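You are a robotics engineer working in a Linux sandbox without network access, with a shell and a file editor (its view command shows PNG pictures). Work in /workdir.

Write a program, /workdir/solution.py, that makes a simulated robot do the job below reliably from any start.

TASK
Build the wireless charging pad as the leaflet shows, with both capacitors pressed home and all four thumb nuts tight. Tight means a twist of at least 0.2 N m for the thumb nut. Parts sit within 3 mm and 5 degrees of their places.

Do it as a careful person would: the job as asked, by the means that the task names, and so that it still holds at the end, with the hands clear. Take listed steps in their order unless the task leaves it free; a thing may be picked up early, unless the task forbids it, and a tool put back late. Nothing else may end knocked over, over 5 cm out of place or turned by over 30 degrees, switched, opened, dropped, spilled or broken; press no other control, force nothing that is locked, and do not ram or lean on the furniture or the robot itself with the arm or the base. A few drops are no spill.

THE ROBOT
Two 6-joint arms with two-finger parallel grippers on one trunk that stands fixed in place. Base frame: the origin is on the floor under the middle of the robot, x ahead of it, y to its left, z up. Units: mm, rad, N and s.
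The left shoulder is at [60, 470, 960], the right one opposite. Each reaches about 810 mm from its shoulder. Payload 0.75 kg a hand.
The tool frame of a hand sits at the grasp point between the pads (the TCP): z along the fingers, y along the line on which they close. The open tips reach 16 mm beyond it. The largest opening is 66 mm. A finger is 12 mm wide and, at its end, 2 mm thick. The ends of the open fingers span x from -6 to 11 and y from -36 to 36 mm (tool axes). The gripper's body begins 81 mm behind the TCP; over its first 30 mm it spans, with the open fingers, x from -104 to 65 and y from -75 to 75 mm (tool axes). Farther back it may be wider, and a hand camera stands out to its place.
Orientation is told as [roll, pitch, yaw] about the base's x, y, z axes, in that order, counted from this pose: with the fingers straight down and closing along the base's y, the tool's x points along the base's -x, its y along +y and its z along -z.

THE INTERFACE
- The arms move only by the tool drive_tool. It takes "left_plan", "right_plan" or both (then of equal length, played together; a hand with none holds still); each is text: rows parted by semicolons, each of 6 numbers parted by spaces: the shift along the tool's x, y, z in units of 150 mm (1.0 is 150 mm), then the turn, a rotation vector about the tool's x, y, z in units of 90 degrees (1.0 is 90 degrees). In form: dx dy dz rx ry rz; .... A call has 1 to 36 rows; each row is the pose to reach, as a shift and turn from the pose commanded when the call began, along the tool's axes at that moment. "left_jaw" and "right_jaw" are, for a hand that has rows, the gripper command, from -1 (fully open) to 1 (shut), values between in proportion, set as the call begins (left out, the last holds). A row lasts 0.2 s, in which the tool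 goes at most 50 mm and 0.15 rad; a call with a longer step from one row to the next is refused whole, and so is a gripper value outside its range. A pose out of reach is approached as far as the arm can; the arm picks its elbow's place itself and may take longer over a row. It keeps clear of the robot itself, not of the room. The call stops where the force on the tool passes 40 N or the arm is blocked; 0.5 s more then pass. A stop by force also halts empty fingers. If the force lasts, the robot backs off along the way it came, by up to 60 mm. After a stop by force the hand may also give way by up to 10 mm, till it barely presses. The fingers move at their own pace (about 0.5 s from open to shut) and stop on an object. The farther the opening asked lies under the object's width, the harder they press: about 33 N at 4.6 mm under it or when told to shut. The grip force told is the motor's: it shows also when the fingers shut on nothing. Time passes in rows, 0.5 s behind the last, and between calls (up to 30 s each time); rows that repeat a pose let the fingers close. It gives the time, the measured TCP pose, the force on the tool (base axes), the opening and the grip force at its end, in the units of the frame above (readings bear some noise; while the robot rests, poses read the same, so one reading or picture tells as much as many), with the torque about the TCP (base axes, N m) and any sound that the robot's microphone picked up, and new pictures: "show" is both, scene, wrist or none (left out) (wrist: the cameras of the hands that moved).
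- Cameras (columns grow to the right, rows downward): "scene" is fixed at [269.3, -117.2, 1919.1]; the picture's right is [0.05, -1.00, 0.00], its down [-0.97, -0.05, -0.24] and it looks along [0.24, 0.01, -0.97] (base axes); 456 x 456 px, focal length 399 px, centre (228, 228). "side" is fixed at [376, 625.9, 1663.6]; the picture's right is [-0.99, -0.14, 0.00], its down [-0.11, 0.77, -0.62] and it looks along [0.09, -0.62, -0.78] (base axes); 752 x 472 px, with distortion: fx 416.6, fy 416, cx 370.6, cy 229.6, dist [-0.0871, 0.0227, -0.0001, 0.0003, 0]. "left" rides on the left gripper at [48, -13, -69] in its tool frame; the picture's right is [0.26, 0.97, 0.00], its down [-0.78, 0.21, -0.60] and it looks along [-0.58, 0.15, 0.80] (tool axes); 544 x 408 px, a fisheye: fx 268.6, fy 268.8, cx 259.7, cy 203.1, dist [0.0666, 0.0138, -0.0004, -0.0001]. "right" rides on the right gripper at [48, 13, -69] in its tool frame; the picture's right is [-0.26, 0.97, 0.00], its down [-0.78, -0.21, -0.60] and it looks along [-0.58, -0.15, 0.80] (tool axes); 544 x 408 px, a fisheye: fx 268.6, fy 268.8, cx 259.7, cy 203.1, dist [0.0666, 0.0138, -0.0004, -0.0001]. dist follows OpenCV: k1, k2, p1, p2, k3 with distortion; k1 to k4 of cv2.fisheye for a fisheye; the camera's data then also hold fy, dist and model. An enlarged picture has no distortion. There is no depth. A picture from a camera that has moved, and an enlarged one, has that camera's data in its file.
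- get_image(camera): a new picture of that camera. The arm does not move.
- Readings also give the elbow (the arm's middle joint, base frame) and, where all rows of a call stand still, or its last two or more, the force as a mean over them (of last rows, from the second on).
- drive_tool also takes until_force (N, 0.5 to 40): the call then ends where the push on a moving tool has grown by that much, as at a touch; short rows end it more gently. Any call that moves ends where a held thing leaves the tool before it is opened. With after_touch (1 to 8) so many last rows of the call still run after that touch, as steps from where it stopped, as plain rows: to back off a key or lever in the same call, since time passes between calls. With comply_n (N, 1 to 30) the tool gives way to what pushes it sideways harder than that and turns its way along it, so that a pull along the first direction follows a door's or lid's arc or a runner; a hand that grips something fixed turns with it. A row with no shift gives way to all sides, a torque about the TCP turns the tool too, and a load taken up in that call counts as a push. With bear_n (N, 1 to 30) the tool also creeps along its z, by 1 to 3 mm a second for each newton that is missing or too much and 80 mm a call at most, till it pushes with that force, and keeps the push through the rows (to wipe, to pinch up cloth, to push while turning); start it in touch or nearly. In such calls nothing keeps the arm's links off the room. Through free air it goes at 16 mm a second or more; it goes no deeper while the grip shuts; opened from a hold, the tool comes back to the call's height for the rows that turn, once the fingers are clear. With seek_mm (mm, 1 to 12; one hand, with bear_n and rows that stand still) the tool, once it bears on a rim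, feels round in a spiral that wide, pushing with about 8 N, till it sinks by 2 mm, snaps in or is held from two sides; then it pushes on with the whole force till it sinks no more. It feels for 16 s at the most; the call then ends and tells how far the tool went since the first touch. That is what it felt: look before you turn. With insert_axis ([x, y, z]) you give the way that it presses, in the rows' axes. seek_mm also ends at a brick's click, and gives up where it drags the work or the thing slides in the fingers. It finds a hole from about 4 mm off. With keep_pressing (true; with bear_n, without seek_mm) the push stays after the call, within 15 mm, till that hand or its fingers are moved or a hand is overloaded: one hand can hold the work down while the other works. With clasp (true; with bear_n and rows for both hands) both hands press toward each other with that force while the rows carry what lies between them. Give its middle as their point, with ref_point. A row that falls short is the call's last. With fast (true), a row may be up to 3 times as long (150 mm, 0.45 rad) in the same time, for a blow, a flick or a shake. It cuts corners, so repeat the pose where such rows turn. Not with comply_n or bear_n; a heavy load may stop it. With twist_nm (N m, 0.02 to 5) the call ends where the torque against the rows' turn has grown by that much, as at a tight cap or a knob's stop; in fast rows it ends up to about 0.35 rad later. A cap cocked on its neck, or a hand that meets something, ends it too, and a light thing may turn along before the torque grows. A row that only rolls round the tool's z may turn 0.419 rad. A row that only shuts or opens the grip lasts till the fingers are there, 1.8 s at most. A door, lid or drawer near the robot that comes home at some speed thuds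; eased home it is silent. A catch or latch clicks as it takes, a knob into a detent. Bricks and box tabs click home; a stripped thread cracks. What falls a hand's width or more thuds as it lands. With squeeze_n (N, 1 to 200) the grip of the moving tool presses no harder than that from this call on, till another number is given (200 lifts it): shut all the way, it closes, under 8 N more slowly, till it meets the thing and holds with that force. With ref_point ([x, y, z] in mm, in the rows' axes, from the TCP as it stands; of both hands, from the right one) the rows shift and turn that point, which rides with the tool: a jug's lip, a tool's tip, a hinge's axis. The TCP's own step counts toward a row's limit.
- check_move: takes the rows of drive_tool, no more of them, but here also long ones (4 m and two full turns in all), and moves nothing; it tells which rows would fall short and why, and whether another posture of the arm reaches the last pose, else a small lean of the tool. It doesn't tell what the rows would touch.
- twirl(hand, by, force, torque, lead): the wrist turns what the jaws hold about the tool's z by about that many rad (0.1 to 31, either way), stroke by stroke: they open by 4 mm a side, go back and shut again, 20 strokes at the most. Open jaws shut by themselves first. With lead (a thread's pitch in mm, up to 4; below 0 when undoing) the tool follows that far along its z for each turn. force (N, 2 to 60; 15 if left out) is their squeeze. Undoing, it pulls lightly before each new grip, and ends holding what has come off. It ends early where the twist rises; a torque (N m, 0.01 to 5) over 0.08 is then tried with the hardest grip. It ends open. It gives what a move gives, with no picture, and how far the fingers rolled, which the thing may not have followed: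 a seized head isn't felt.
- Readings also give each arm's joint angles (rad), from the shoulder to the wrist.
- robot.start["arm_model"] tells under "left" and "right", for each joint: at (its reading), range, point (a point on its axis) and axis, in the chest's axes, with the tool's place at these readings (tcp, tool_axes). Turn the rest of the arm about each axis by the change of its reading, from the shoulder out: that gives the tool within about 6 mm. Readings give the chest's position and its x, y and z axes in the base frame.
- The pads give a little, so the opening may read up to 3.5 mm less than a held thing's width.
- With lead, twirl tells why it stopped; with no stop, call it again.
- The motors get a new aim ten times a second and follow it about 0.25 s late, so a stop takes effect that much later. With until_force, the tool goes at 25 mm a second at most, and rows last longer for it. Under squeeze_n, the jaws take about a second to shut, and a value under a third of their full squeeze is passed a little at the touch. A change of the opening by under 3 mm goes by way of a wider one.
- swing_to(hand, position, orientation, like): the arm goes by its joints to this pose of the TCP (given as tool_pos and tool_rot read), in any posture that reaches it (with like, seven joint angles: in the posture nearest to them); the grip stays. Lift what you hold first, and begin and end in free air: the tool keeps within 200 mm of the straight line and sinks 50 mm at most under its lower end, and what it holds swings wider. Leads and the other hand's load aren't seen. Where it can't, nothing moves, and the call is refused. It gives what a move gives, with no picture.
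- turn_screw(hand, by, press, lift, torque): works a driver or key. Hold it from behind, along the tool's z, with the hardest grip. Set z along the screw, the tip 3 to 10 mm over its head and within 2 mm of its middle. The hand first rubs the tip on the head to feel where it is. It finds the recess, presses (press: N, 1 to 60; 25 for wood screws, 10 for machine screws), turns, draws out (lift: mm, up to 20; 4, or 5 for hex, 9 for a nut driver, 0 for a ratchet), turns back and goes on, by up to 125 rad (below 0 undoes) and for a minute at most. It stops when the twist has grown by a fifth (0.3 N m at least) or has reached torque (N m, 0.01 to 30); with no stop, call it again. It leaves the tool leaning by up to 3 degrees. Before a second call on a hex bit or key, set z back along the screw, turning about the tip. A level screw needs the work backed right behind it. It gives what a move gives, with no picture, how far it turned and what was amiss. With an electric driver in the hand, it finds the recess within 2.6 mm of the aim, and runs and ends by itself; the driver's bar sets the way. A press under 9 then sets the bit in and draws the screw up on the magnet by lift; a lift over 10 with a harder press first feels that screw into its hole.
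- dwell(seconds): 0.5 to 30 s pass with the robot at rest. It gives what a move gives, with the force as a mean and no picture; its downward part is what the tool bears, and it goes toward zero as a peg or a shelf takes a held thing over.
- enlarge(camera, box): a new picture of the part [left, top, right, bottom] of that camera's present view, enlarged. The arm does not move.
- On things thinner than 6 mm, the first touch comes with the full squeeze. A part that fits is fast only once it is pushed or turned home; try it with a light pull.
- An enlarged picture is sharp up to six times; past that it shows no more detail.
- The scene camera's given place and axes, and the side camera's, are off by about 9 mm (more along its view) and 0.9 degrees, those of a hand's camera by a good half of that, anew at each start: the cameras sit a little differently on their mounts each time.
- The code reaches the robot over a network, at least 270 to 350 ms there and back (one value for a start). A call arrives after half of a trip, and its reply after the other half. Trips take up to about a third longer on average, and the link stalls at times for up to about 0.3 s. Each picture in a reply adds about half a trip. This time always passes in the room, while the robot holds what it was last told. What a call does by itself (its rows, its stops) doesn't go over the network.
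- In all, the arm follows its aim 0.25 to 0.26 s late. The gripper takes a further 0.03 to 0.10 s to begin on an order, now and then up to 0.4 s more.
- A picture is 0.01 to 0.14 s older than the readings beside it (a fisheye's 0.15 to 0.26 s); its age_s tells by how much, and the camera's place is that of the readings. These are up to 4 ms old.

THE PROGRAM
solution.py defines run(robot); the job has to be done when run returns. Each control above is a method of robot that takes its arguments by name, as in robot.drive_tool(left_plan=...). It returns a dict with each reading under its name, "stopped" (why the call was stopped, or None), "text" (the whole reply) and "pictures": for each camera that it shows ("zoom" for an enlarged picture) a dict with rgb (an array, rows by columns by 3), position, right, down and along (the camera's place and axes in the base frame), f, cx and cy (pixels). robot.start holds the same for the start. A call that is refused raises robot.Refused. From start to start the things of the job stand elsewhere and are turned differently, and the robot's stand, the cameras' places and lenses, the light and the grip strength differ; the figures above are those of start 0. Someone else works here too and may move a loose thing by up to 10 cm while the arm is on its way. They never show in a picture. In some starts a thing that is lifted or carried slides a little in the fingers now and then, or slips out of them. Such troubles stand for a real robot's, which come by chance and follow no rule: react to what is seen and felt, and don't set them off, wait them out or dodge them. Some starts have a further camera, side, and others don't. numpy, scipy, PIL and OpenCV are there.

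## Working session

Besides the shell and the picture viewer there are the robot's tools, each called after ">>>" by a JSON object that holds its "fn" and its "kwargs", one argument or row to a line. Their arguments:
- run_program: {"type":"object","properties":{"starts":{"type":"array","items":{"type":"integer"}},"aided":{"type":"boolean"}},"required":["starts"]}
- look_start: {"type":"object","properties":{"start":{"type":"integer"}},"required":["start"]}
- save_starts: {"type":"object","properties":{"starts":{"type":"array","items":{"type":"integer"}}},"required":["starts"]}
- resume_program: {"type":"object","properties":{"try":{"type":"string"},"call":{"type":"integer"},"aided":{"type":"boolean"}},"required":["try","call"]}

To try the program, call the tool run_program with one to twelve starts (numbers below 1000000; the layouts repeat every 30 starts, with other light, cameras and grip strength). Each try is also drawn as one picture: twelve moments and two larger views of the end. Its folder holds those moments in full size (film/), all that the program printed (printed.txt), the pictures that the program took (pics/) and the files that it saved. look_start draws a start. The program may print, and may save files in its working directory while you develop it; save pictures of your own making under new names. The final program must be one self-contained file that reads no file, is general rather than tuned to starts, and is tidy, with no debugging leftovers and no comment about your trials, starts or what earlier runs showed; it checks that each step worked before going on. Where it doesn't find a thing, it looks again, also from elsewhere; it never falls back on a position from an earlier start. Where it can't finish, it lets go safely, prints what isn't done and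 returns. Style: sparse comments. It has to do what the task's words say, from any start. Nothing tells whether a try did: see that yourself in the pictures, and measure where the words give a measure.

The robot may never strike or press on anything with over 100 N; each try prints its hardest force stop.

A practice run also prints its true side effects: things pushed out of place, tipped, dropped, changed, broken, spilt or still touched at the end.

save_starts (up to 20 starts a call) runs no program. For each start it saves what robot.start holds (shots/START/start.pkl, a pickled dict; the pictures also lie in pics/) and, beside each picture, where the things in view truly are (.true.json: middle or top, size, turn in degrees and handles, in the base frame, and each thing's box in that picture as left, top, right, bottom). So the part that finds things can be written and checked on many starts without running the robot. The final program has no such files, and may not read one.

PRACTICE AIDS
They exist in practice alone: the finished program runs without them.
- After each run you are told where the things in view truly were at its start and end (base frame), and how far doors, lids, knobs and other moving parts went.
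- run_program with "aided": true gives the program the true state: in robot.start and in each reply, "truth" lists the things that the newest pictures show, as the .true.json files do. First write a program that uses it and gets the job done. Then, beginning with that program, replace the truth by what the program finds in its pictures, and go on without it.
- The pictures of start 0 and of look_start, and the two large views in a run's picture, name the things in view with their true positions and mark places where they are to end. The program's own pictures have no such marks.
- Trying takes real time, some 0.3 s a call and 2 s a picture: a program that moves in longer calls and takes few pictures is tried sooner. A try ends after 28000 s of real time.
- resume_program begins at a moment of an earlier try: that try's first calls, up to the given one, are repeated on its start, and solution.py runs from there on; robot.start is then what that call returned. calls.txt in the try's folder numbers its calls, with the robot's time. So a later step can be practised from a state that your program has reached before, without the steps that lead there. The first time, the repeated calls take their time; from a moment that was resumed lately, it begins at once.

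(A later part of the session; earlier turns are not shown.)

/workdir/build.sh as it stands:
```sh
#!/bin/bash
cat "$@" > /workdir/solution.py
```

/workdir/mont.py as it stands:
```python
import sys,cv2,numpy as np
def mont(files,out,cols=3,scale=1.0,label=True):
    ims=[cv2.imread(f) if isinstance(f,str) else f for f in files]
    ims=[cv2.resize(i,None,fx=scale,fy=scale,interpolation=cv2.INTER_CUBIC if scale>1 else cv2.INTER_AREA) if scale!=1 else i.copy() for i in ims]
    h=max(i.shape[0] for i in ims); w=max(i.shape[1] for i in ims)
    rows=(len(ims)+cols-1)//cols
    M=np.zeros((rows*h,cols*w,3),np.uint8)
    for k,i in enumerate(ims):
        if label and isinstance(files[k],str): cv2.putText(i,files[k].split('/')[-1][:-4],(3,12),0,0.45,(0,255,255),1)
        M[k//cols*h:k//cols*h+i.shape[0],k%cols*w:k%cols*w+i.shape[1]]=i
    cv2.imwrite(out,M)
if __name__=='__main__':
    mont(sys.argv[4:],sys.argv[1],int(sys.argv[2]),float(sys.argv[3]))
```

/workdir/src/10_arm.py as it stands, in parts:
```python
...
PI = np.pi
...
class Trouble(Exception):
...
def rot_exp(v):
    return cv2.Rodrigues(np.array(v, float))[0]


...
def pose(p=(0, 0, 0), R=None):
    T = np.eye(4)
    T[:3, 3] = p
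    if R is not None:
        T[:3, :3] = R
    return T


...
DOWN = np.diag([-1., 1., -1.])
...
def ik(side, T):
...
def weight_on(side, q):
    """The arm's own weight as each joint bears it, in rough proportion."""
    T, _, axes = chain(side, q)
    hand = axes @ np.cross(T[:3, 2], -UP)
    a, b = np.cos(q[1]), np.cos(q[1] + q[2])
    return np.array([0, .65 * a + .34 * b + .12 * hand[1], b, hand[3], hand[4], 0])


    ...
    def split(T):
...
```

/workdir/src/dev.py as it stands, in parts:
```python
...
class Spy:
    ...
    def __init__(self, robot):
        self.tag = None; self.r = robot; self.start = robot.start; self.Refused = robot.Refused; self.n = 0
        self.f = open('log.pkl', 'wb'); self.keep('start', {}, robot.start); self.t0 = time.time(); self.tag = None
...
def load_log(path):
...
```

>>> {"fn": "run_program", "kwargs": {
  "starts": [5,19],
  "aided": true
}}

```text
start 5: the program crashed; ended at 0 s after 0 calls; force stops 0; side effects: none; picture: runs/007_start5/film.png
truly, at the start (base frame, mm): pad base middle [542.0, -2.0, 774.0], turned -86.0 degrees; ferrite bar middle [517.0, 336.0, 751.0], turned -52.0 degrees; ferrite bar middle [415.0, 283.0, 751.0], turned -167.0 degrees; ferrite bar middle [607.0, 425.0, 746.0], turned 10.0 degrees; ferrite bar middle [395.0, 429.0, 746.0], turned 146.0 degrees; ferrite bar middle [379.0, 32.0, 746.0], turned -53.0 degrees; ferrite bar middle [354.0, 210.0, 746.0], turned 43.0 degrees; copper coil middle [581.0, 210.0, 757.0], turned -90.0 degrees; clear cover middle [591.0, -275.0, 770.0], turned -90.0 degrees; spacer middle [382.0, -106.0, 760.0], turned -156.0 degrees; spacer middle [465.0, -128.0, 760.0], turned 33.0 degrees; spacer middle [435.0, -505.0, 760.0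], turned -129.0 degrees; spacer middle [570.0, -154.0, 765.0], turned 129.0 degrees; film capacitor middle [447.0, 425.0, 750.0], turned -156.0 degrees; film capacitor middle [369.0, 139.0, 762.0], turned 150.0 degrees; thumb nut middle [447.0, -311.0, 752.0], turned 116.0 degrees
truly, at the end (base frame, mm): pad base middle [542.0, -2.0, 774.0], turned -86.0 degrees; ferrite bar middle [517.0, 336.0, 751.0], turned -52.0 degrees; ferrite bar middle [415.0, 283.0, 751.0], turned -167.0 degrees; ferrite bar middle [607.0, 425.0, 746.0], turned 10.0 degrees; ferrite bar middle [395.0, 429.0, 746.0], turned 146.0 degrees; ferrite bar middle [379.0, 32.0, 746.0], turned -53.0 degrees; ferrite bar middle [354.0, 210.0, 746.0], turned 43.0 degrees; copper coil middle [581.0, 210.0, 757.0], turned -90.0 degrees; clear cover middle [591.0, -275.0, 770.0], turned -90.0 degrees; spacer middle [382.0, -106.0, 760.0], turned -156.0 degrees; spacer middle [465.0, -128.0, 760.0], turned 33.0 degrees; spacer middle [435.0, -505.0, 760.0], turned -129.0 degrees; spacer middle [570.0, -154.0, 765.0], turned 129.0 degrees; film capacitor middle [447.0, 425.0, 750.0], turned -156.0 degrees; film capacitor middle [369.0, 139.0, 762.0], turned 150.0 degrees; thumb nut middle [447.0, -311.0, 752.0], turned 116.0 degrees
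Traceback (most recent call last):
  File "solution.py", line 362, in run
    robot=Spy(robot); truth=robot.start['truth']
  File "solution.py", line 337, in __init__
    self.f = open('log.pkl', 'wb'); self.keep('start', {}, robot.start); self.t0 = time.time(); self.tag = None
                                    ~~~~~~~~~^^^^^^^^^^^^^^^^^^^^^^^^^^
  File "solution.py", line 343, in keep
    pickle.dump(dict(n=self.n, name=name, kw=kw, r=r, tag=getattr(self, 'tag', None)), self.f); self.f.flush()
    ~~~~~~~~~~~^^^^^^^^^^^^^^^^^^^^^^^^^^^^^^^^^^^^^^^^^^^^^^^^^^^^^^^^^^^^^^^^^^^^^^^^^^^^^^^
AttributeError: Can't get local object 'Spy.__getattr__.<locals>.call'

start 19: the program crashed; ended at 0 s after 0 calls; force stops 0; side effects: none; picture: runs/007_start19/film.png
truly, at the start (base frame, mm): pad base middle [502.0, 55.0, 774.0], turned -90.0 degrees; ferrite bar middle [304.0, 318.0, 746.0], turned 111.0 degrees; ferrite bar middle [325.0, 102.0, 746.0], turned 60.0 degrees; ferrite bar middle [445.0, 377.0, 751.0], turned 82.0 degrees; ferrite bar middle [453.0, 495.0, 746.0], turned 71.0 degrees; ferrite bar middle [301.0, -21.0, 746.0], turned -86.0 degrees; ferrite bar middle [374.0, 386.0, 751.0], turned -101.0 degrees; copper coil middle [531.0, 260.0, 757.0], turned -90.0 degrees; clear cover middle [541.0, -225.0, 770.0], turned -90.0 degrees; spacer middle [383.0, -80.0, 760.0], turned 74.0 degrees; spacer middle [295.0, -275.0, 760.0], turned -175.0 degrees; spacer middle [358.0, -221.0, 765.0], turned 156.0 degrees; spacer middle [340.0, -15.0, 760.0], turned -51.0 degrees; film capacitor middle [367.0, 468.0, 750.0], turned 179.0 degrees; film capacitor middle [537.0, 438.0, 764.0], turned 157.0 degrees; thumb nut middle [337.0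, 38.0, 747.0], turned 132.0 degrees
truly, at the end (base frame, mm): pad base middle [502.0, 55.0, 774.0], turned -90.0 degrees; ferrite bar middle [304.0, 318.0, 746.0], turned 111.0 degrees; ferrite bar middle [325.0, 102.0, 746.0], turned 60.0 degrees; ferrite bar middle [445.0, 377.0, 751.0], turned 82.0 degrees; ferrite bar middle [453.0, 495.0, 746.0], turned 71.0 degrees; ferrite bar middle [301.0, -21.0, 746.0], turned -86.0 degrees; ferrite bar middle [374.0, 386.0, 751.0], turned -101.0 degrees; copper coil middle [531.0, 260.0, 757.0], turned -90.0 degrees; clear cover middle [541.0, -225.0, 770.0], turned -90.0 degrees; spacer middle [383.0, -80.0, 760.0], turned 74.0 degrees; spacer middle [295.0, -275.0, 760.0], turned -175.0 degrees; spacer middle [358.0, -221.0, 765.0], turned 156.0 degrees; spacer middle [340.0, -15.0, 760.0], turned -51.0 degrees; film capacitor middle [367.0, 468.0, 750.0], turned 179.0 degrees; film capacitor middle [537.0, 438.0, 764.0], turned 157.0 degrees; thumb nut middle [337.0, 38.0, 747.0], turned 132.0 degrees
Traceback (most recent call last):
  File "solution.py", line 362, in run
    robot=Spy(robot); truth=robot.start['truth']
  File "solution.py", line 337, in __init__
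    self.f = open('log.pkl', 'wb'); self.keep('start', {}, robot.start); self.t0 = time.time(); self.tag = None
                                    ~~~~~~~~~^^^^^^^^^^^^^^^^^^^^^^^^^^
  File "solution.py", line 343, in keep
    pickle.dump(dict(n=self.n, name=name, kw=kw, r=r, tag=getattr(self, 'tag', None)), self.f); self.f.flush()
    ~~~~~~~~~~~^^^^^^^^^^^^^^^^^^^^^^^^^^^^^^^^^^^^^^^^^^^^^^^^^^^^^^^^^^^^^^^^^^^^^^^^^^^^^^^
AttributeError: Can't get local object 'Spy.__getattr__.<locals>.call'
```

```bash
cd /workdir; sed -i "s/self.r = robot; self.start/self.tag = None; self.r = robot; self.start/" src/dev.py; ./build.sh src/10_arm.py src/dev.py e4.py
```

```text
(no output)
```

>>> {"fn": "run_program", "kwargs": {
  "starts": [5,19],
  "aided": true
}}

```text
start 5: the program ran to its end; ended at 219 s after 166 calls; force stops 0; side effects: none; picture: runs/008_start5/film.png
truly, at the start (base frame, mm): pad base middle [542.0, -2.0, 774.0], turned -86.0 degrees; ferrite bar middle [517.0, 336.0, 751.0], turned -52.0 degrees; ferrite bar middle [415.0, 283.0, 751.0], turned -167.0 degrees; ferrite bar middle [607.0, 425.0, 746.0], turned 10.0 degrees; ferrite bar middle [395.0, 429.0, 746.0], turned 146.0 degrees; ferrite bar middle [379.0, 32.0, 746.0], turned -53.0 degrees; ferrite bar middle [354.0, 210.0, 746.0], turned 43.0 degrees; copper coil middle [581.0, 210.0, 757.0], turned -90.0 degrees; clear cover middle [591.0, -275.0, 770.0], turned -90.0 degrees; spacer middle [382.0, -106.0, 760.0], turned -156.0 degrees; spacer middle [465.0, -128.0, 760.0], turned 33.0 degrees; spacer middle [435.0, -505.0, 760.0], turned -129.0 degrees; spacer middle [570.0, -154.0, 765.0], turned 129.0 degrees; film capacitor middle [447.0, 425.0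, 750.0], turned -156.0 degrees; film capacitor middle [369.0, 139.0, 762.0], turned 150.0 degrees; thumb nut middle [447.0, -311.0, 752.0], turned 116.0 degrees
truly, at the end (base frame, mm): pad base middle [542.0, -2.0, 774.0], turned -86.0 degrees; ferrite bar middle [517.0, 336.0, 751.0], turned -52.0 degrees; ferrite bar middle [415.0, 283.0, 751.0], turned -167.0 degrees; ferrite bar middle [607.0, 425.0, 746.0], turned 10.0 degrees; ferrite bar middle [395.0, 429.0, 746.0], turned 146.0 degrees; ferrite bar middle [379.0, 32.0, 746.0], turned -53.0 degrees; ferrite bar middle [354.0, 210.0, 746.0], turned 43.0 degrees; copper coil middle [555.0, 225.0, 757.0], turned -90.0 degrees; clear cover middle [591.0, -275.0, 770.0], turned -90.0 degrees; spacer middle [382.0, -106.0, 760.0], turned -156.0 degrees; spacer middle [465.0, -128.0, 760.0], turned 33.0 degrees; spacer middle [435.0, -505.0, 760.0], turned -129.0 degrees; spacer middle [570.0, -154.0, 765.0], turned 129.0 degrees; film capacitor middle [447.0, 425.0, 750.0], turned -156.0 degrees; film capacitor middle [369.0, 139.0, 762.0], turned 150.0 degrees; thumb nut middle [447.0, -311.0, 752.0], turned 116.0 degrees
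5 l cap [2.2 0.6] q2 1.71
8 l cap [0.6] q2 2.02
13 l cap [0.8 0.6 0.4] q2 1.72
18 l cap [1.5 0.7 0.4] q2 1.39
23 l cap [1.  1.4 0.5] q2 1.65
30 l cap [1.9 1.6 0.9 0.8 0.5] q2 1.45
37 l coil [1.7 1.3 1.2 0.9 0.8] q2 1.12
41 l tab [2.8 0.3] q2 0.87
46 l hub [1.3 1.  0.6] q2 0.98
49 l base [0.1] q2 0.53
54 l base [1.  0.7 0.4] q2 1.12
61 l base [1.3 1.4 1.5 1.6 1.9] q2 0.51
68 l base [6.1 4.2 1.6 3.5 1.4] q2 0.39
75 l base [2.  4.  5.7 7.  1.7] q2 0.68
82 l base [2.6 2.8 0.7 0.9 2.3] q2 0.50
90 r spacer [1.6 1.4 1.7 0.9 0.8] q2 1.53
97 r spacer [1.  1.9 1.1 0.8 0.2] q2 1.31
103 r thumb nut [1.9 0.9 1.6 0.6] q2 1.82
107 r cover [1.2 0.5] q2 1.31
112 r handle [1.  0.6 0.6] q2 1.31
119 r hole [0.9 0.7 1.  0.6 0.6] q2 1.63
126 r base [2.2 1.6 2.7 2.3 1.8] q2 0.63
131 r base [2.3 0.8 0.3] q2 1.16
135 r base [1.5 0.5] q2 0.73
142 r base [4.  3.3 3.7 5.8 2.7] q2 0.57
149 r base [4.4 2.6 1.7 0.6 0.8] q2 0.72

start 19: the program ran to its end; ended at 225 s after 168 calls; force stops 0; side effects: none; picture: runs/008_start19/film.png
truly, at the start (base frame, mm): pad base middle [502.0, 55.0, 774.0], turned -90.0 degrees; ferrite bar middle [304.0, 318.0, 746.0], turned 111.0 degrees; ferrite bar middle [325.0, 102.0, 746.0], turned 60.0 degrees; ferrite bar middle [445.0, 377.0, 751.0], turned 82.0 degrees; ferrite bar middle [453.0, 495.0, 746.0], turned 71.0 degrees; ferrite bar middle [301.0, -21.0, 746.0], turned -86.0 degrees; ferrite bar middle [374.0, 386.0, 751.0], turned -101.0 degrees; copper coil middle [531.0, 260.0, 757.0], turned -90.0 degrees; clear cover middle [541.0, -225.0, 770.0], turned -90.0 degrees; spacer middle [383.0, -80.0, 760.0], turned 74.0 degrees; spacer middle [295.0, -275.0, 760.0], turned -175.0 degrees; spacer middle [358.0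, -221.0, 765.0], turned 156.0 degrees; spacer middle [340.0, -15.0, 760.0], turned -51.0 degrees; film capacitor middle [367.0, 468.0, 750.0], turned 179.0 degrees; film capacitor middle [537.0, 438.0, 764.0], turned 157.0 degrees; thumb nut middle [337.0, 38.0, 747.0], turned 132.0 degrees
truly, at the end (base frame, mm): pad base middle [502.0, 55.0, 774.0], turned -90.0 degrees; ferrite bar middle [304.0, 318.0, 746.0], turned 111.0 degrees; ferrite bar middle [325.0, 102.0, 746.0], turned 60.0 degrees; ferrite bar middle [445.0, 377.0, 751.0], turned 82.0 degrees; ferrite bar middle [453.0, 495.0, 746.0], turned 71.0 degrees; ferrite bar middle [301.0, -21.0, 746.0], turned -86.0 degrees; ferrite bar middle [374.0, 386.0, 751.0], turned -101.0 degrees; copper coil middle [531.0, 260.0, 757.0], turned -90.0 degrees; clear cover middle [541.0, -225.0, 770.0], turned -90.0 degrees; spacer middle [383.0, -80.0, 760.0], turned 74.0 degrees; spacer middle [295.0, -275.0, 760.0], turned -175.0 degrees; spacer middle [358.0, -221.0, 765.0], turned 156.0 degrees; spacer middle [340.0, -15.0, 760.0], turned -51.0 degrees; film capacitor middle [367.0, 468.0, 750.0], turned 179.0 degrees; film capacitor middle [537.0, 438.0, 764.0], turned 157.0 degrees; thumb nut middle [337.0, 38.0, 747.0], turned 132.0 degrees
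8 l cap [2.2 1.3 2.1 1.4 1.4] q2 2.04
15 l cap [0.7 1.5 0.8 1.4 1.3] q2 2.33
19 l cap [1.6 0.5] q2 2.05
26 l cap [1.1 0.8 0.7 0.7 0.3] q2 1.27
29 l cap [0.6] q2 1.65
35 l cap [1.7 1.6 1.1 0.3] q2 1.29
39 l coil [1.7 0.4] q2 1.48
45 l tab [0.8 1.  0.8 0.4] q2 1.29
50 l hub [1.4 2.1 0.5] q2 1.37
55 l base [1.2 0.8 0.4] q2 1.11
59 l base [1.  0.2] q2 1.50
66 l base [1.9 1.8 2.5 1.1 1.4] q2 1.02
72 l base [1.7 1.4 1.5 0.5] q2 1.01
79 l base [1.5 0.8 0.9 0.7 0.7] q2 1.11
86 l base [2.9 2.3 2.2 1.9 0.6] q2 1.10
94 r spacer [1.8 1.9 1.2 1.  1. ] q2 1.43
101 r spacer [1.5 1.6 1.  1.5 0.5] q2 2.26
106 r thumb nut [3.2 1.2 0.4] q2 1.02
110 r cover [1.3 0.2] q2 1.44
116 r handle [0.9 0.8 3.  0.6] q2 1.44
120 r hole [2.3 0.2] q2 1.77
126 r base [2.3 7.6 1.4 0.5] q2 0.40
133 r base [2.1 0.9 1.5 1.1 0.6] q2 1.05
140 r base [1.5 0.8 2.7 0.7 0.9] q2 0.76
147 r base [3.4 3.1 1.8 5.1 1. ] q2 0.44
151 r base [2.9 0.5] q2 0.74
```

```bash
cd /workdir; R=runs/008_start19; ls $R/pics/*zoom.png | wc -l; python3 mont.py v/a.png 4 0.8 $(ls $R/pics/*zoom.png | head -12); python3 mont.py v/b.png 4 0.8 $(ls $R/pics/*zoom.png | tail -n +13 | head -12)
```

```text
26
```

View /workdir/v/a.png

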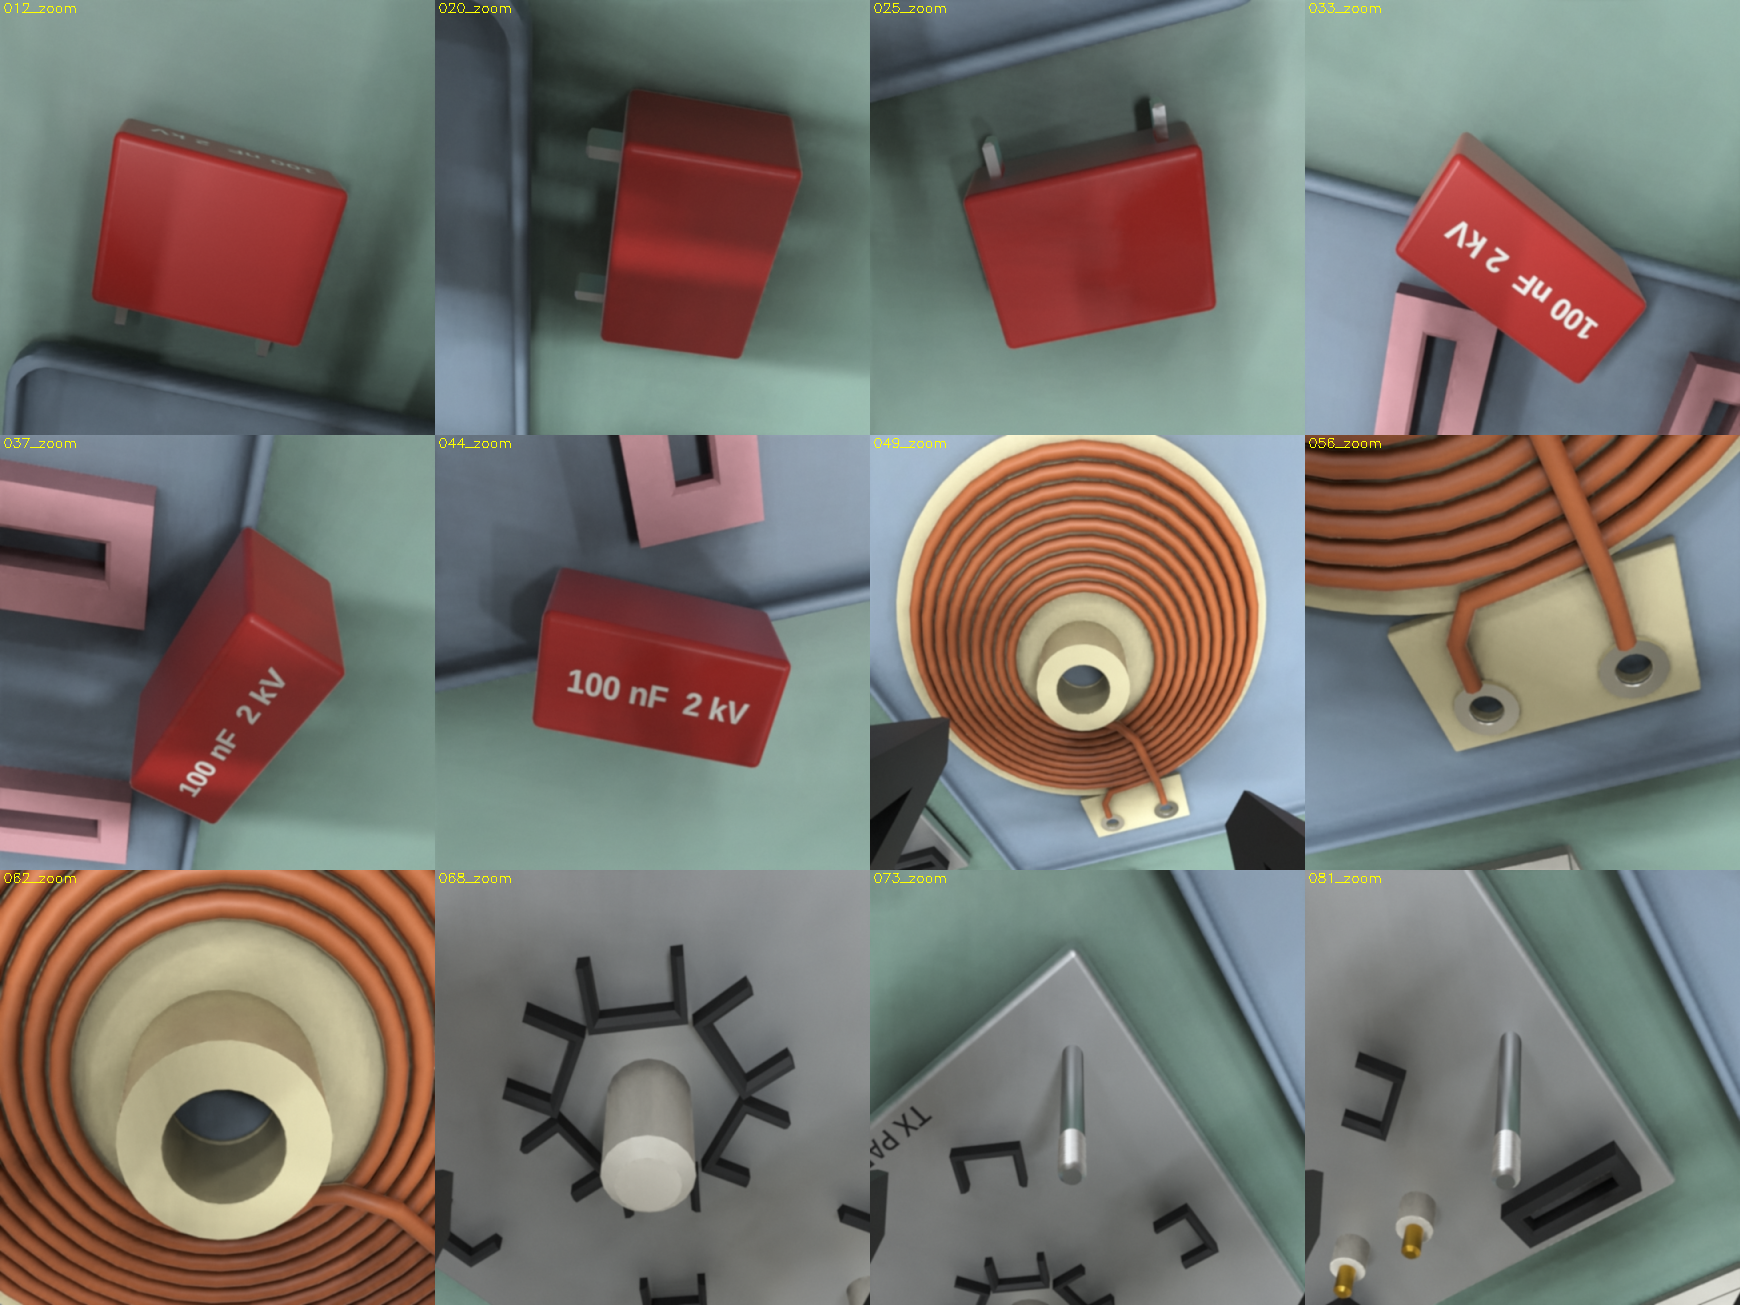

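View /workdir/v/b.png

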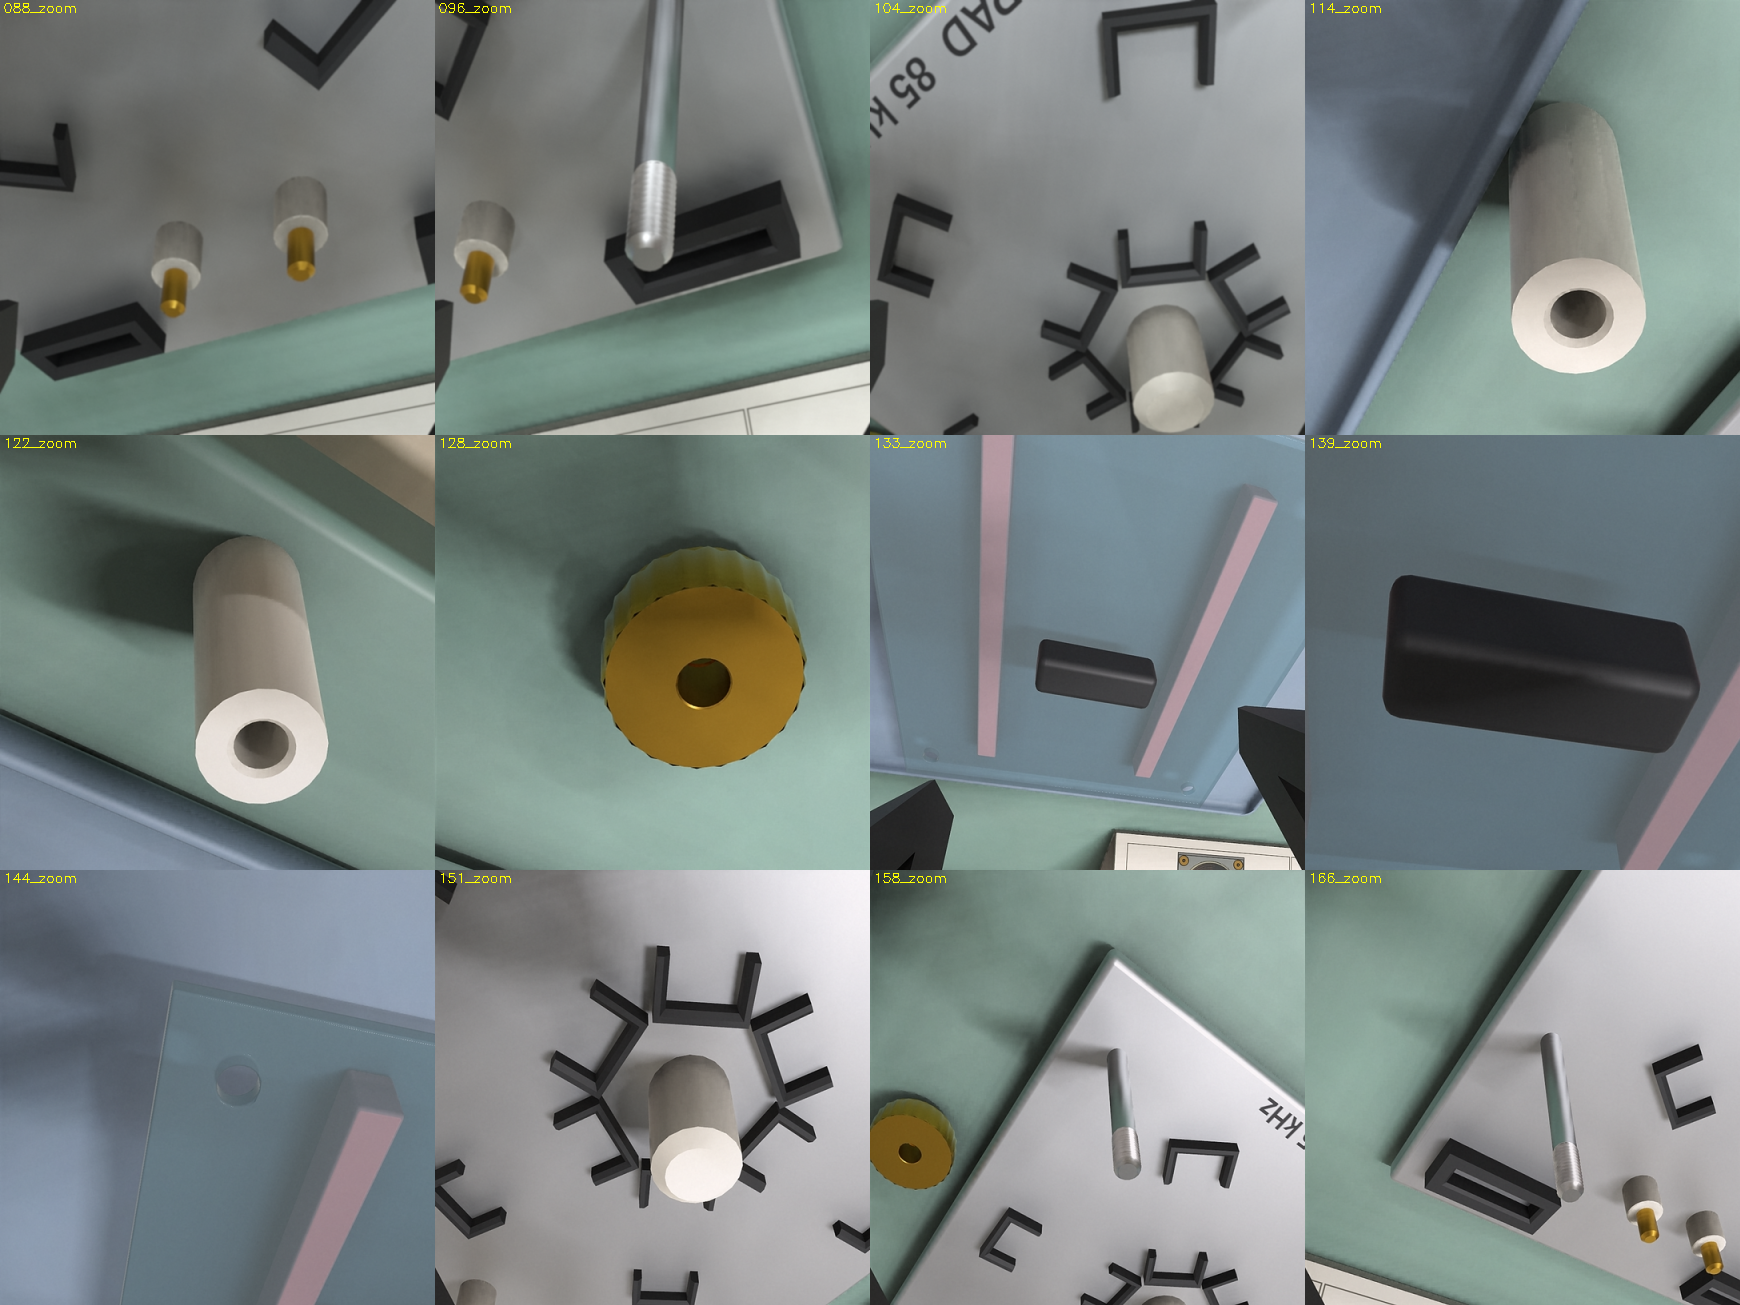

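```bash
cd /workdir; cat > off.py <<'E'
import glob
exec(open('/workdir/src/10_arm.py').read()); exec(open('/workdir/src/dev.py').read())
def read_of(r,h):
    return pose(r[h+'_tool_pos'],Rotation.from_euler('xyz',r[h+'_tool_rot']).as_matrix()@DOWN)
def commands(L,h):
    """(entry, commanded pose) for each move of hand h"""
    aim=None
    for e in L:
        kw=e['kw']
        if e['name']=='swing_to' and kw['hand']==h:
            aim=pose(kw['position'],Rotation.from_euler('xyz',kw['orientation']).as_matrix()@DOWN); yield e,aim
        elif e['name']=='drive_tool' and h+'_plan' in kw and aim is not None:
            v=np.array(kw[h+'_plan'].split(';')[-1].split(),float)
            aim=aim@pose(v[:3]*150,rot_exp(v[3:]*PI/2)); yield e,aim
E
cat > t.py <<'E'
exec(open('off.py').read())
np.set_printoptions(formatter={'float':lambda v:'%6.1f'%v})
L=load_log('runs/008_start5/log.pkl')
for h,lo,hi in (('left',50,82),('right',120,149)):
  prev=None
  for e,aim in commands(L,h):
    T=read_of(e['r'],h); q=ik(h,T); u=ik(h,aim); sag=Arm.SAG*weight_on(h,q)
    if lo<=e['n']<=hi: print(e['n'],len(e['kw'][h+'_plan'].split(';')),'q2 %.2f'%q[2],'du',(u-prev[0])*1e3,'dq',(q-prev[1])*1e3,'e',(q-u-sag)*1e3,e['r'][h+'_wrist_force'], '%.1f'%e['r']['time'])
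    prev=u,q
E
python3 t.py
```

```text
52 7 q2 1.13 du [ -11.0 -390.7  602.3    0.2 -124.3  -12.3] dq [ -13.5 -373.3  598.5    4.6 -135.1  -18.7] e [   2.5   11.2   -3.3    4.3   -5.3   -2.3] [6.7, -6.8, -1.8] 73.1
53 1 q2 1.13 du [   9.9   -3.6    7.1    3.2   -5.6    7.3] dq [   1.2   -1.0    2.1   -0.6    0.8    2.4] e [  -6.3   13.8   -8.3    0.5    1.1   -7.1] [6.2, -6.5, -1.6] 74.2
54 1 q2 1.12 du [   0.5   28.5  -19.3   -0.3    5.8   -3.3] dq [   1.6    1.0   -3.8   -2.6    4.8    2.0] e [  -5.3  -13.8    7.2   -1.7    0.2   -1.8] [-6.4, 5.6, 1.0] 75.2
57 8 q2 0.51 du [ 192.9  333.0 -610.1  -66.4  180.7  216.2] dq [ 189.7  337.8 -610.3  -59.2  180.5  204.0] e [  -8.5  -12.9    6.3    5.1   -0.6  -14.0] [-11.9, 7.7, -0.2] 78.6
58 1 q2 0.51 du [   1.1  -12.9    6.3    3.2   -0.5   -1.5] dq [   1.5   -0.5   -4.5    1.6    6.8    2.4] e [  -8.1   -0.4   -4.5    3.4    6.7  -10.1] [-8.4, 5.5, -1.8] 79.6
59 1 q2 0.50 du [  -5.6   15.4   -4.4    2.2    1.8   -5.1] dq [   0.4    7.3   -5.2   -0.2   -2.1    0.5] e [  -2.2   -8.5   -5.3    1.1    2.8   -4.4] [-9.1, 6.4, 0.1] 80.6
60 1 q2 0.51 du [   0.0  -27.8    8.0   -0.0    2.0    0.0] dq [   0.2   -1.2    3.0   -0.1   -1.8    0.3] e [  -2.0   18.1  -10.3    1.0   -1.0   -4.1] [8.2, -5.2, -1.5] 81.6
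61 1 q2 0.51 du [   0.0   -2.6    1.7   -0.0   -0.0   -0.0] dq [  -0.4   -0.1   -0.9    1.3    7.9    0.0] e [  -2.4   20.7  -13.0    2.3    7.0   -4.1] [3.4, -1.8, -3.1] 82.6
64 7 q2 0.37 du [-107.3  163.7 -151.2  127.8 -213.7 -345.0] dq [ -98.8  131.2 -135.0  123.0 -220.0 -336.3] e [   6.1  -13.3    3.2   -1.7   -0.8    4.6] [-8.6, 8.0, 0.2] 85.8
65 2 q2 0.37 du [  -2.3   -6.5   18.1   -1.3   -0.1   -4.0] dq [  -4.1    1.6    1.1    0.4   -0.7   -4.8] e [   4.4   -5.1  -13.8   -0.0   -1.5    3.8] [4.0, -3.3, 1.2] 87.0
66 2 q2 0.38 du [  11.2   -6.0   13.1   -0.0  -11.5    6.3] dq [   1.6   -1.4    8.2   -4.1   -1.3    1.6] e [  -5.2   -0.5  -18.7   -4.2    8.8   -0.8] [3.7, -3.9, 0.7] 88.2
67 1 q2 0.40 du [  -4.5  -26.4   23.0   -3.6  -20.5   -0.2] dq [   0.8   -1.3   19.4   -0.7  -19.2    1.9] e [   0.1   24.6  -22.2   -1.3   10.0    1.3] [12.3, -11.6, -3.1] 89.2
68 2 q2 0.39 du [  -6.1   24.6  -36.5    6.5   19.0   -6.1] dq [  -0.8    0.1   -9.3    7.7    8.1   -3.0] e [   5.3    0.1    4.9    0.0   -0.9    4.3] [-6.9, 6.0, -0.9] 90.4
71 6 q2 0.69 du [ 103.7 -155.0  302.4  -58.9 -152.0  122.7] dq [  92.9 -145.2  299.4  -57.9 -156.3  115.8] e [  -5.5   10.9    2.3    0.6   -5.2   -2.5] [10.7, -9.2, -2.6] 93.4
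72 1 q2 0.68 du [  -5.1   22.2  -20.4    5.8    3.3  -12.9] dq [  -0.7   -0.0   -9.7    6.1    3.9   -8.2] e [  -1.1  -11.3   13.0    1.0   -4.7    2.2] [-6.5, 4.4, -0.3] 94.6
73 2 q2 0.67 du [   5.2    5.8   -2.8   -5.8   -0.3   12.4] dq [  -0.1    1.4   -7.2    0.1    2.8   -0.1] e [  -6.4  -15.7    8.5    6.8   -1.6  -10.3] [-8.8, 5.6, 1.7] 95.8
74 2 q2 0.68 du [   0.1    3.6    4.3   -0.6   -4.8    0.4] dq [   0.5   -1.6    3.8   -0.5  -13.2    1.6] e [  -6.0  -21.0    7.9    7.0  -10.0   -9.1] [0.8, 0.1, 2.2] 97.0
75 2 q2 0.68 du [  -5.2    0.9   10.6   -0.3   -6.4   -6.0] dq [   0.4    7.8    4.4   -5.3   -6.3    3.1] e [  -0.3  -14.1    1.8    1.9   -9.9    0.1] [3.3, -1.3, 1.9] 98.2
78 8 q2 0.52 du [-228.9   37.3 -170.1   -5.8  438.8  -23.7] dq [-222.3   33.9 -160.7   -8.0  442.7  -19.4] e [   6.2  -17.0   10.9   -0.3   -3.9    4.3] [-9.3, 10.7, 0.5] 101.8
79 2 q2 0.51 du [   0.6   -0.2   -2.1   -0.4    1.0    4.8] dq [  -0.2    2.9   -5.8    0.7    5.9    0.5] e [   5.4  -13.9    7.2    0.9    1.1    0.1] [-7.1, 9.2, 0.0] 103.0
80 2 q2 0.49 du [  -0.4    7.9  -21.0    0.7   15.4    0.5] dq [   0.2   10.2  -26.9   -0.0   15.7    0.3] e [   6.0  -11.7    1.3    0.1    1.4   -0.2] [-8.1, 9.6, -0.2] 104.2
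81 1 q2 0.49 du [  -0.4  -30.4   23.4    0.1   -9.6   -0.0] dq [  -0.3   -1.4    4.7    0.1   -3.3   -0.3] e [   6.2   17.4  -17.4    0.1    7.6   -0.4] [9.5, -9.9, -0.1] 105.2
82 1 q2 0.50 du [   4.9   -1.5    1.2   -0.0    3.0    0.0] dq [  -0.5   -4.1   11.6   -0.0   -4.5   -0.5] e [   0.8   14.8   -7.0    0.1    0.1   -0.9] [9.9, -12.6, -1.8] 106.3
122 13 q2 0.64 du [ 573.1  502.4 -1012.8  -90.3  489.3  245.0] dq [ 562.3  502.0 -993.3  -89.9  477.8  245.8] e [  -6.4  -20.7   19.6    2.3  -12.9   -0.4] [-7.9, -8.9, 0.2] 154.6
123 2 q2 0.62 du [   1.2    1.0    1.5    1.7   -0.7   -9.6] dq [  -0.3    8.5  -14.8    3.1   11.3  -10.3] e [  -7.9  -13.3    3.4    3.8   -0.9   -1.2] [-7.5, -9.2, -0.5] 156.0
124 1 q2 0.62 du [   0.1  -30.9   25.3    3.0  -10.2    2.5] dq [   3.5    3.4    4.1   -2.9   -1.5    2.7] e [  -4.5   21.0  -17.9   -2.1    7.9   -1.0] [9.7, 9.1, -1.9] 157.0
125 2 q2 0.63 du [ -10.1    3.3  -23.9   -1.9   12.2   -0.5] dq [  -0.1   -6.8    1.2   -3.6   -5.5   -0.3] e [   5.5   10.9    7.2   -3.8   -9.9   -0.8] [8.7, 7.5, -1.7] 158.2
126 2 q2 0.63 du [  -0.1   23.9   10.8    1.1   -6.9    8.0] dq [  -2.2    0.7    7.2    6.0    3.2   -1.2] e [   3.3  -12.2    3.6    1.2    0.2  -10.0] [-8.6, -8.2, 0.5] 159.4
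129 7 q2 1.15 du [ -19.0 -367.2  538.6    0.8  -82.9  -29.9] dq [ -20.7 -344.1  520.4    4.9  -82.1  -23.9] e [   1.6   15.0  -14.0    5.4    1.7   -3.9] [6.3, 6.3, -1.6] 162.6
130 1 q2 1.16 du [   8.2   -2.1    9.3    4.4  -10.1    1.0] dq [   0.4   -1.8    8.3   -0.1   -4.5    0.4] e [  -6.2   15.4  -15.0    0.8    7.4   -4.5] [6.3, 5.1, -1.5] 163.6
131 1 q2 1.16 du [   0.4   30.1  -19.1   -0.1    4.5    0.1] dq [   0.3    0.5    1.5    0.1   -4.0    0.2] e [  -6.3  -14.2    5.6    1.0   -1.2   -4.4] [-4.0, -5.3, 1.1] 164.6
134 8 q2 0.74 du [-177.1  258.2 -426.3   86.1  -25.2 -204.8] dq [-165.9  263.8 -426.2   81.5  -22.7 -196.3] e [   4.9  -12.3    5.1   -3.1    0.1    4.2] [-9.9, -5.6, -0.2] 168.0
135 1 q2 0.73 du [  -0.9    1.6   -6.0   -3.0    5.9    5.4] dq [  -1.9    3.1   -9.0    0.5    6.0   -1.6] e [   3.9  -10.8    2.1    0.3    0.2   -2.8] [-9.9, -6.8, 0.1] 169.0
138 7 q2 0.56 du [ 141.3  152.8 -164.2 -189.8 -151.3  417.7] dq [ 130.7  149.2 -164.5 -180.0 -148.0  405.4] e [  -6.7  -16.0    1.8    9.2    2.4  -15.0] [-2.5, -3.2, 1.0] 172.2
139 2 q2 0.58 du [  -0.1   -0.3   19.7   -1.6    2.2    1.9] dq [   0.0    2.6   13.8   -3.5   -4.9    2.7] e [  -6.6  -13.0   -4.1    7.2   -4.6  -14.3] [3.3, 0.9, 1.2] 173.4
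140 2 q2 0.57 du [  -5.2    5.8  -23.6    6.7   15.7  -11.3] dq [  -0.2    1.9   -9.6    3.5   19.5   -3.0] e [  -1.6  -16.9    9.9    4.0   -0.8   -6.0] [-10.3, -8.9, 0.0] 174.6
141 2 q2 0.55 du [   5.4  -12.8   -5.2   -6.7  -17.9   11.5] dq [   0.9   -1.4  -14.2   -5.4  -10.0    6.8] e [  -6.1   -5.6    0.8    5.3    7.0  -10.7] [-4.5, -4.4, 0.7] 175.8
142 2 q2 0.57 du [  -4.6   15.7   18.9    2.0  -11.1   -4.2] dq [   0.5    3.7   14.6   -1.9  -24.3    1.3] e [  -1.0  -17.7   -3.4    1.4   -6.2   -5.2] [1.0, 0.9, 2.0] 177.0
145 6 q2 0.73 du [-104.4 -102.4  166.6   72.5  -91.1 -136.6] dq [ -99.2  -69.8  163.0   74.0  -85.7 -130.8] e [   4.2   15.6   -6.7    3.3   -0.9    0.6] [10.4, 8.4, -2.4] 180.0
146 2 q2 0.73 du [  -2.1   -4.0  -12.5    5.8   19.1   -4.1] dq [  -0.2   -4.4   -1.2    0.6   10.6   -0.6] e [   6.2   15.2    4.6   -1.9   -9.4    4.1] [3.4, 3.5, -3.5] 181.2
147 2 q2 0.71 du [  -1.1   31.1  -16.1    1.3   14.1   -2.0] dq [  -1.8    3.4  -20.8    0.8   28.3   -0.6] e [   5.5  -12.5   -0.1   -2.3    4.9    5.5] [-9.9, -6.2, 0.3] 182.4
148 2 q2 0.71 du [  11.6  -11.7   19.1  -12.6  -21.7    9.5] dq [   0.3    1.7    3.5   -3.2  -17.0    0.0] e [  -5.8    0.8  -15.7    7.1    9.4   -3.9] [6.4, 3.5, 0.1] 183.6
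149 1 q2 0.72 du [  -0.0  -13.4    1.1    4.5    0.6    0.1] dq [   0.2   -1.0    4.7   -2.4   -2.6    1.2] e [  -5.6   13.2  -12.2    0.2    6.2   -2.8] [3.9, 1.2, -2.7] 184.7
```

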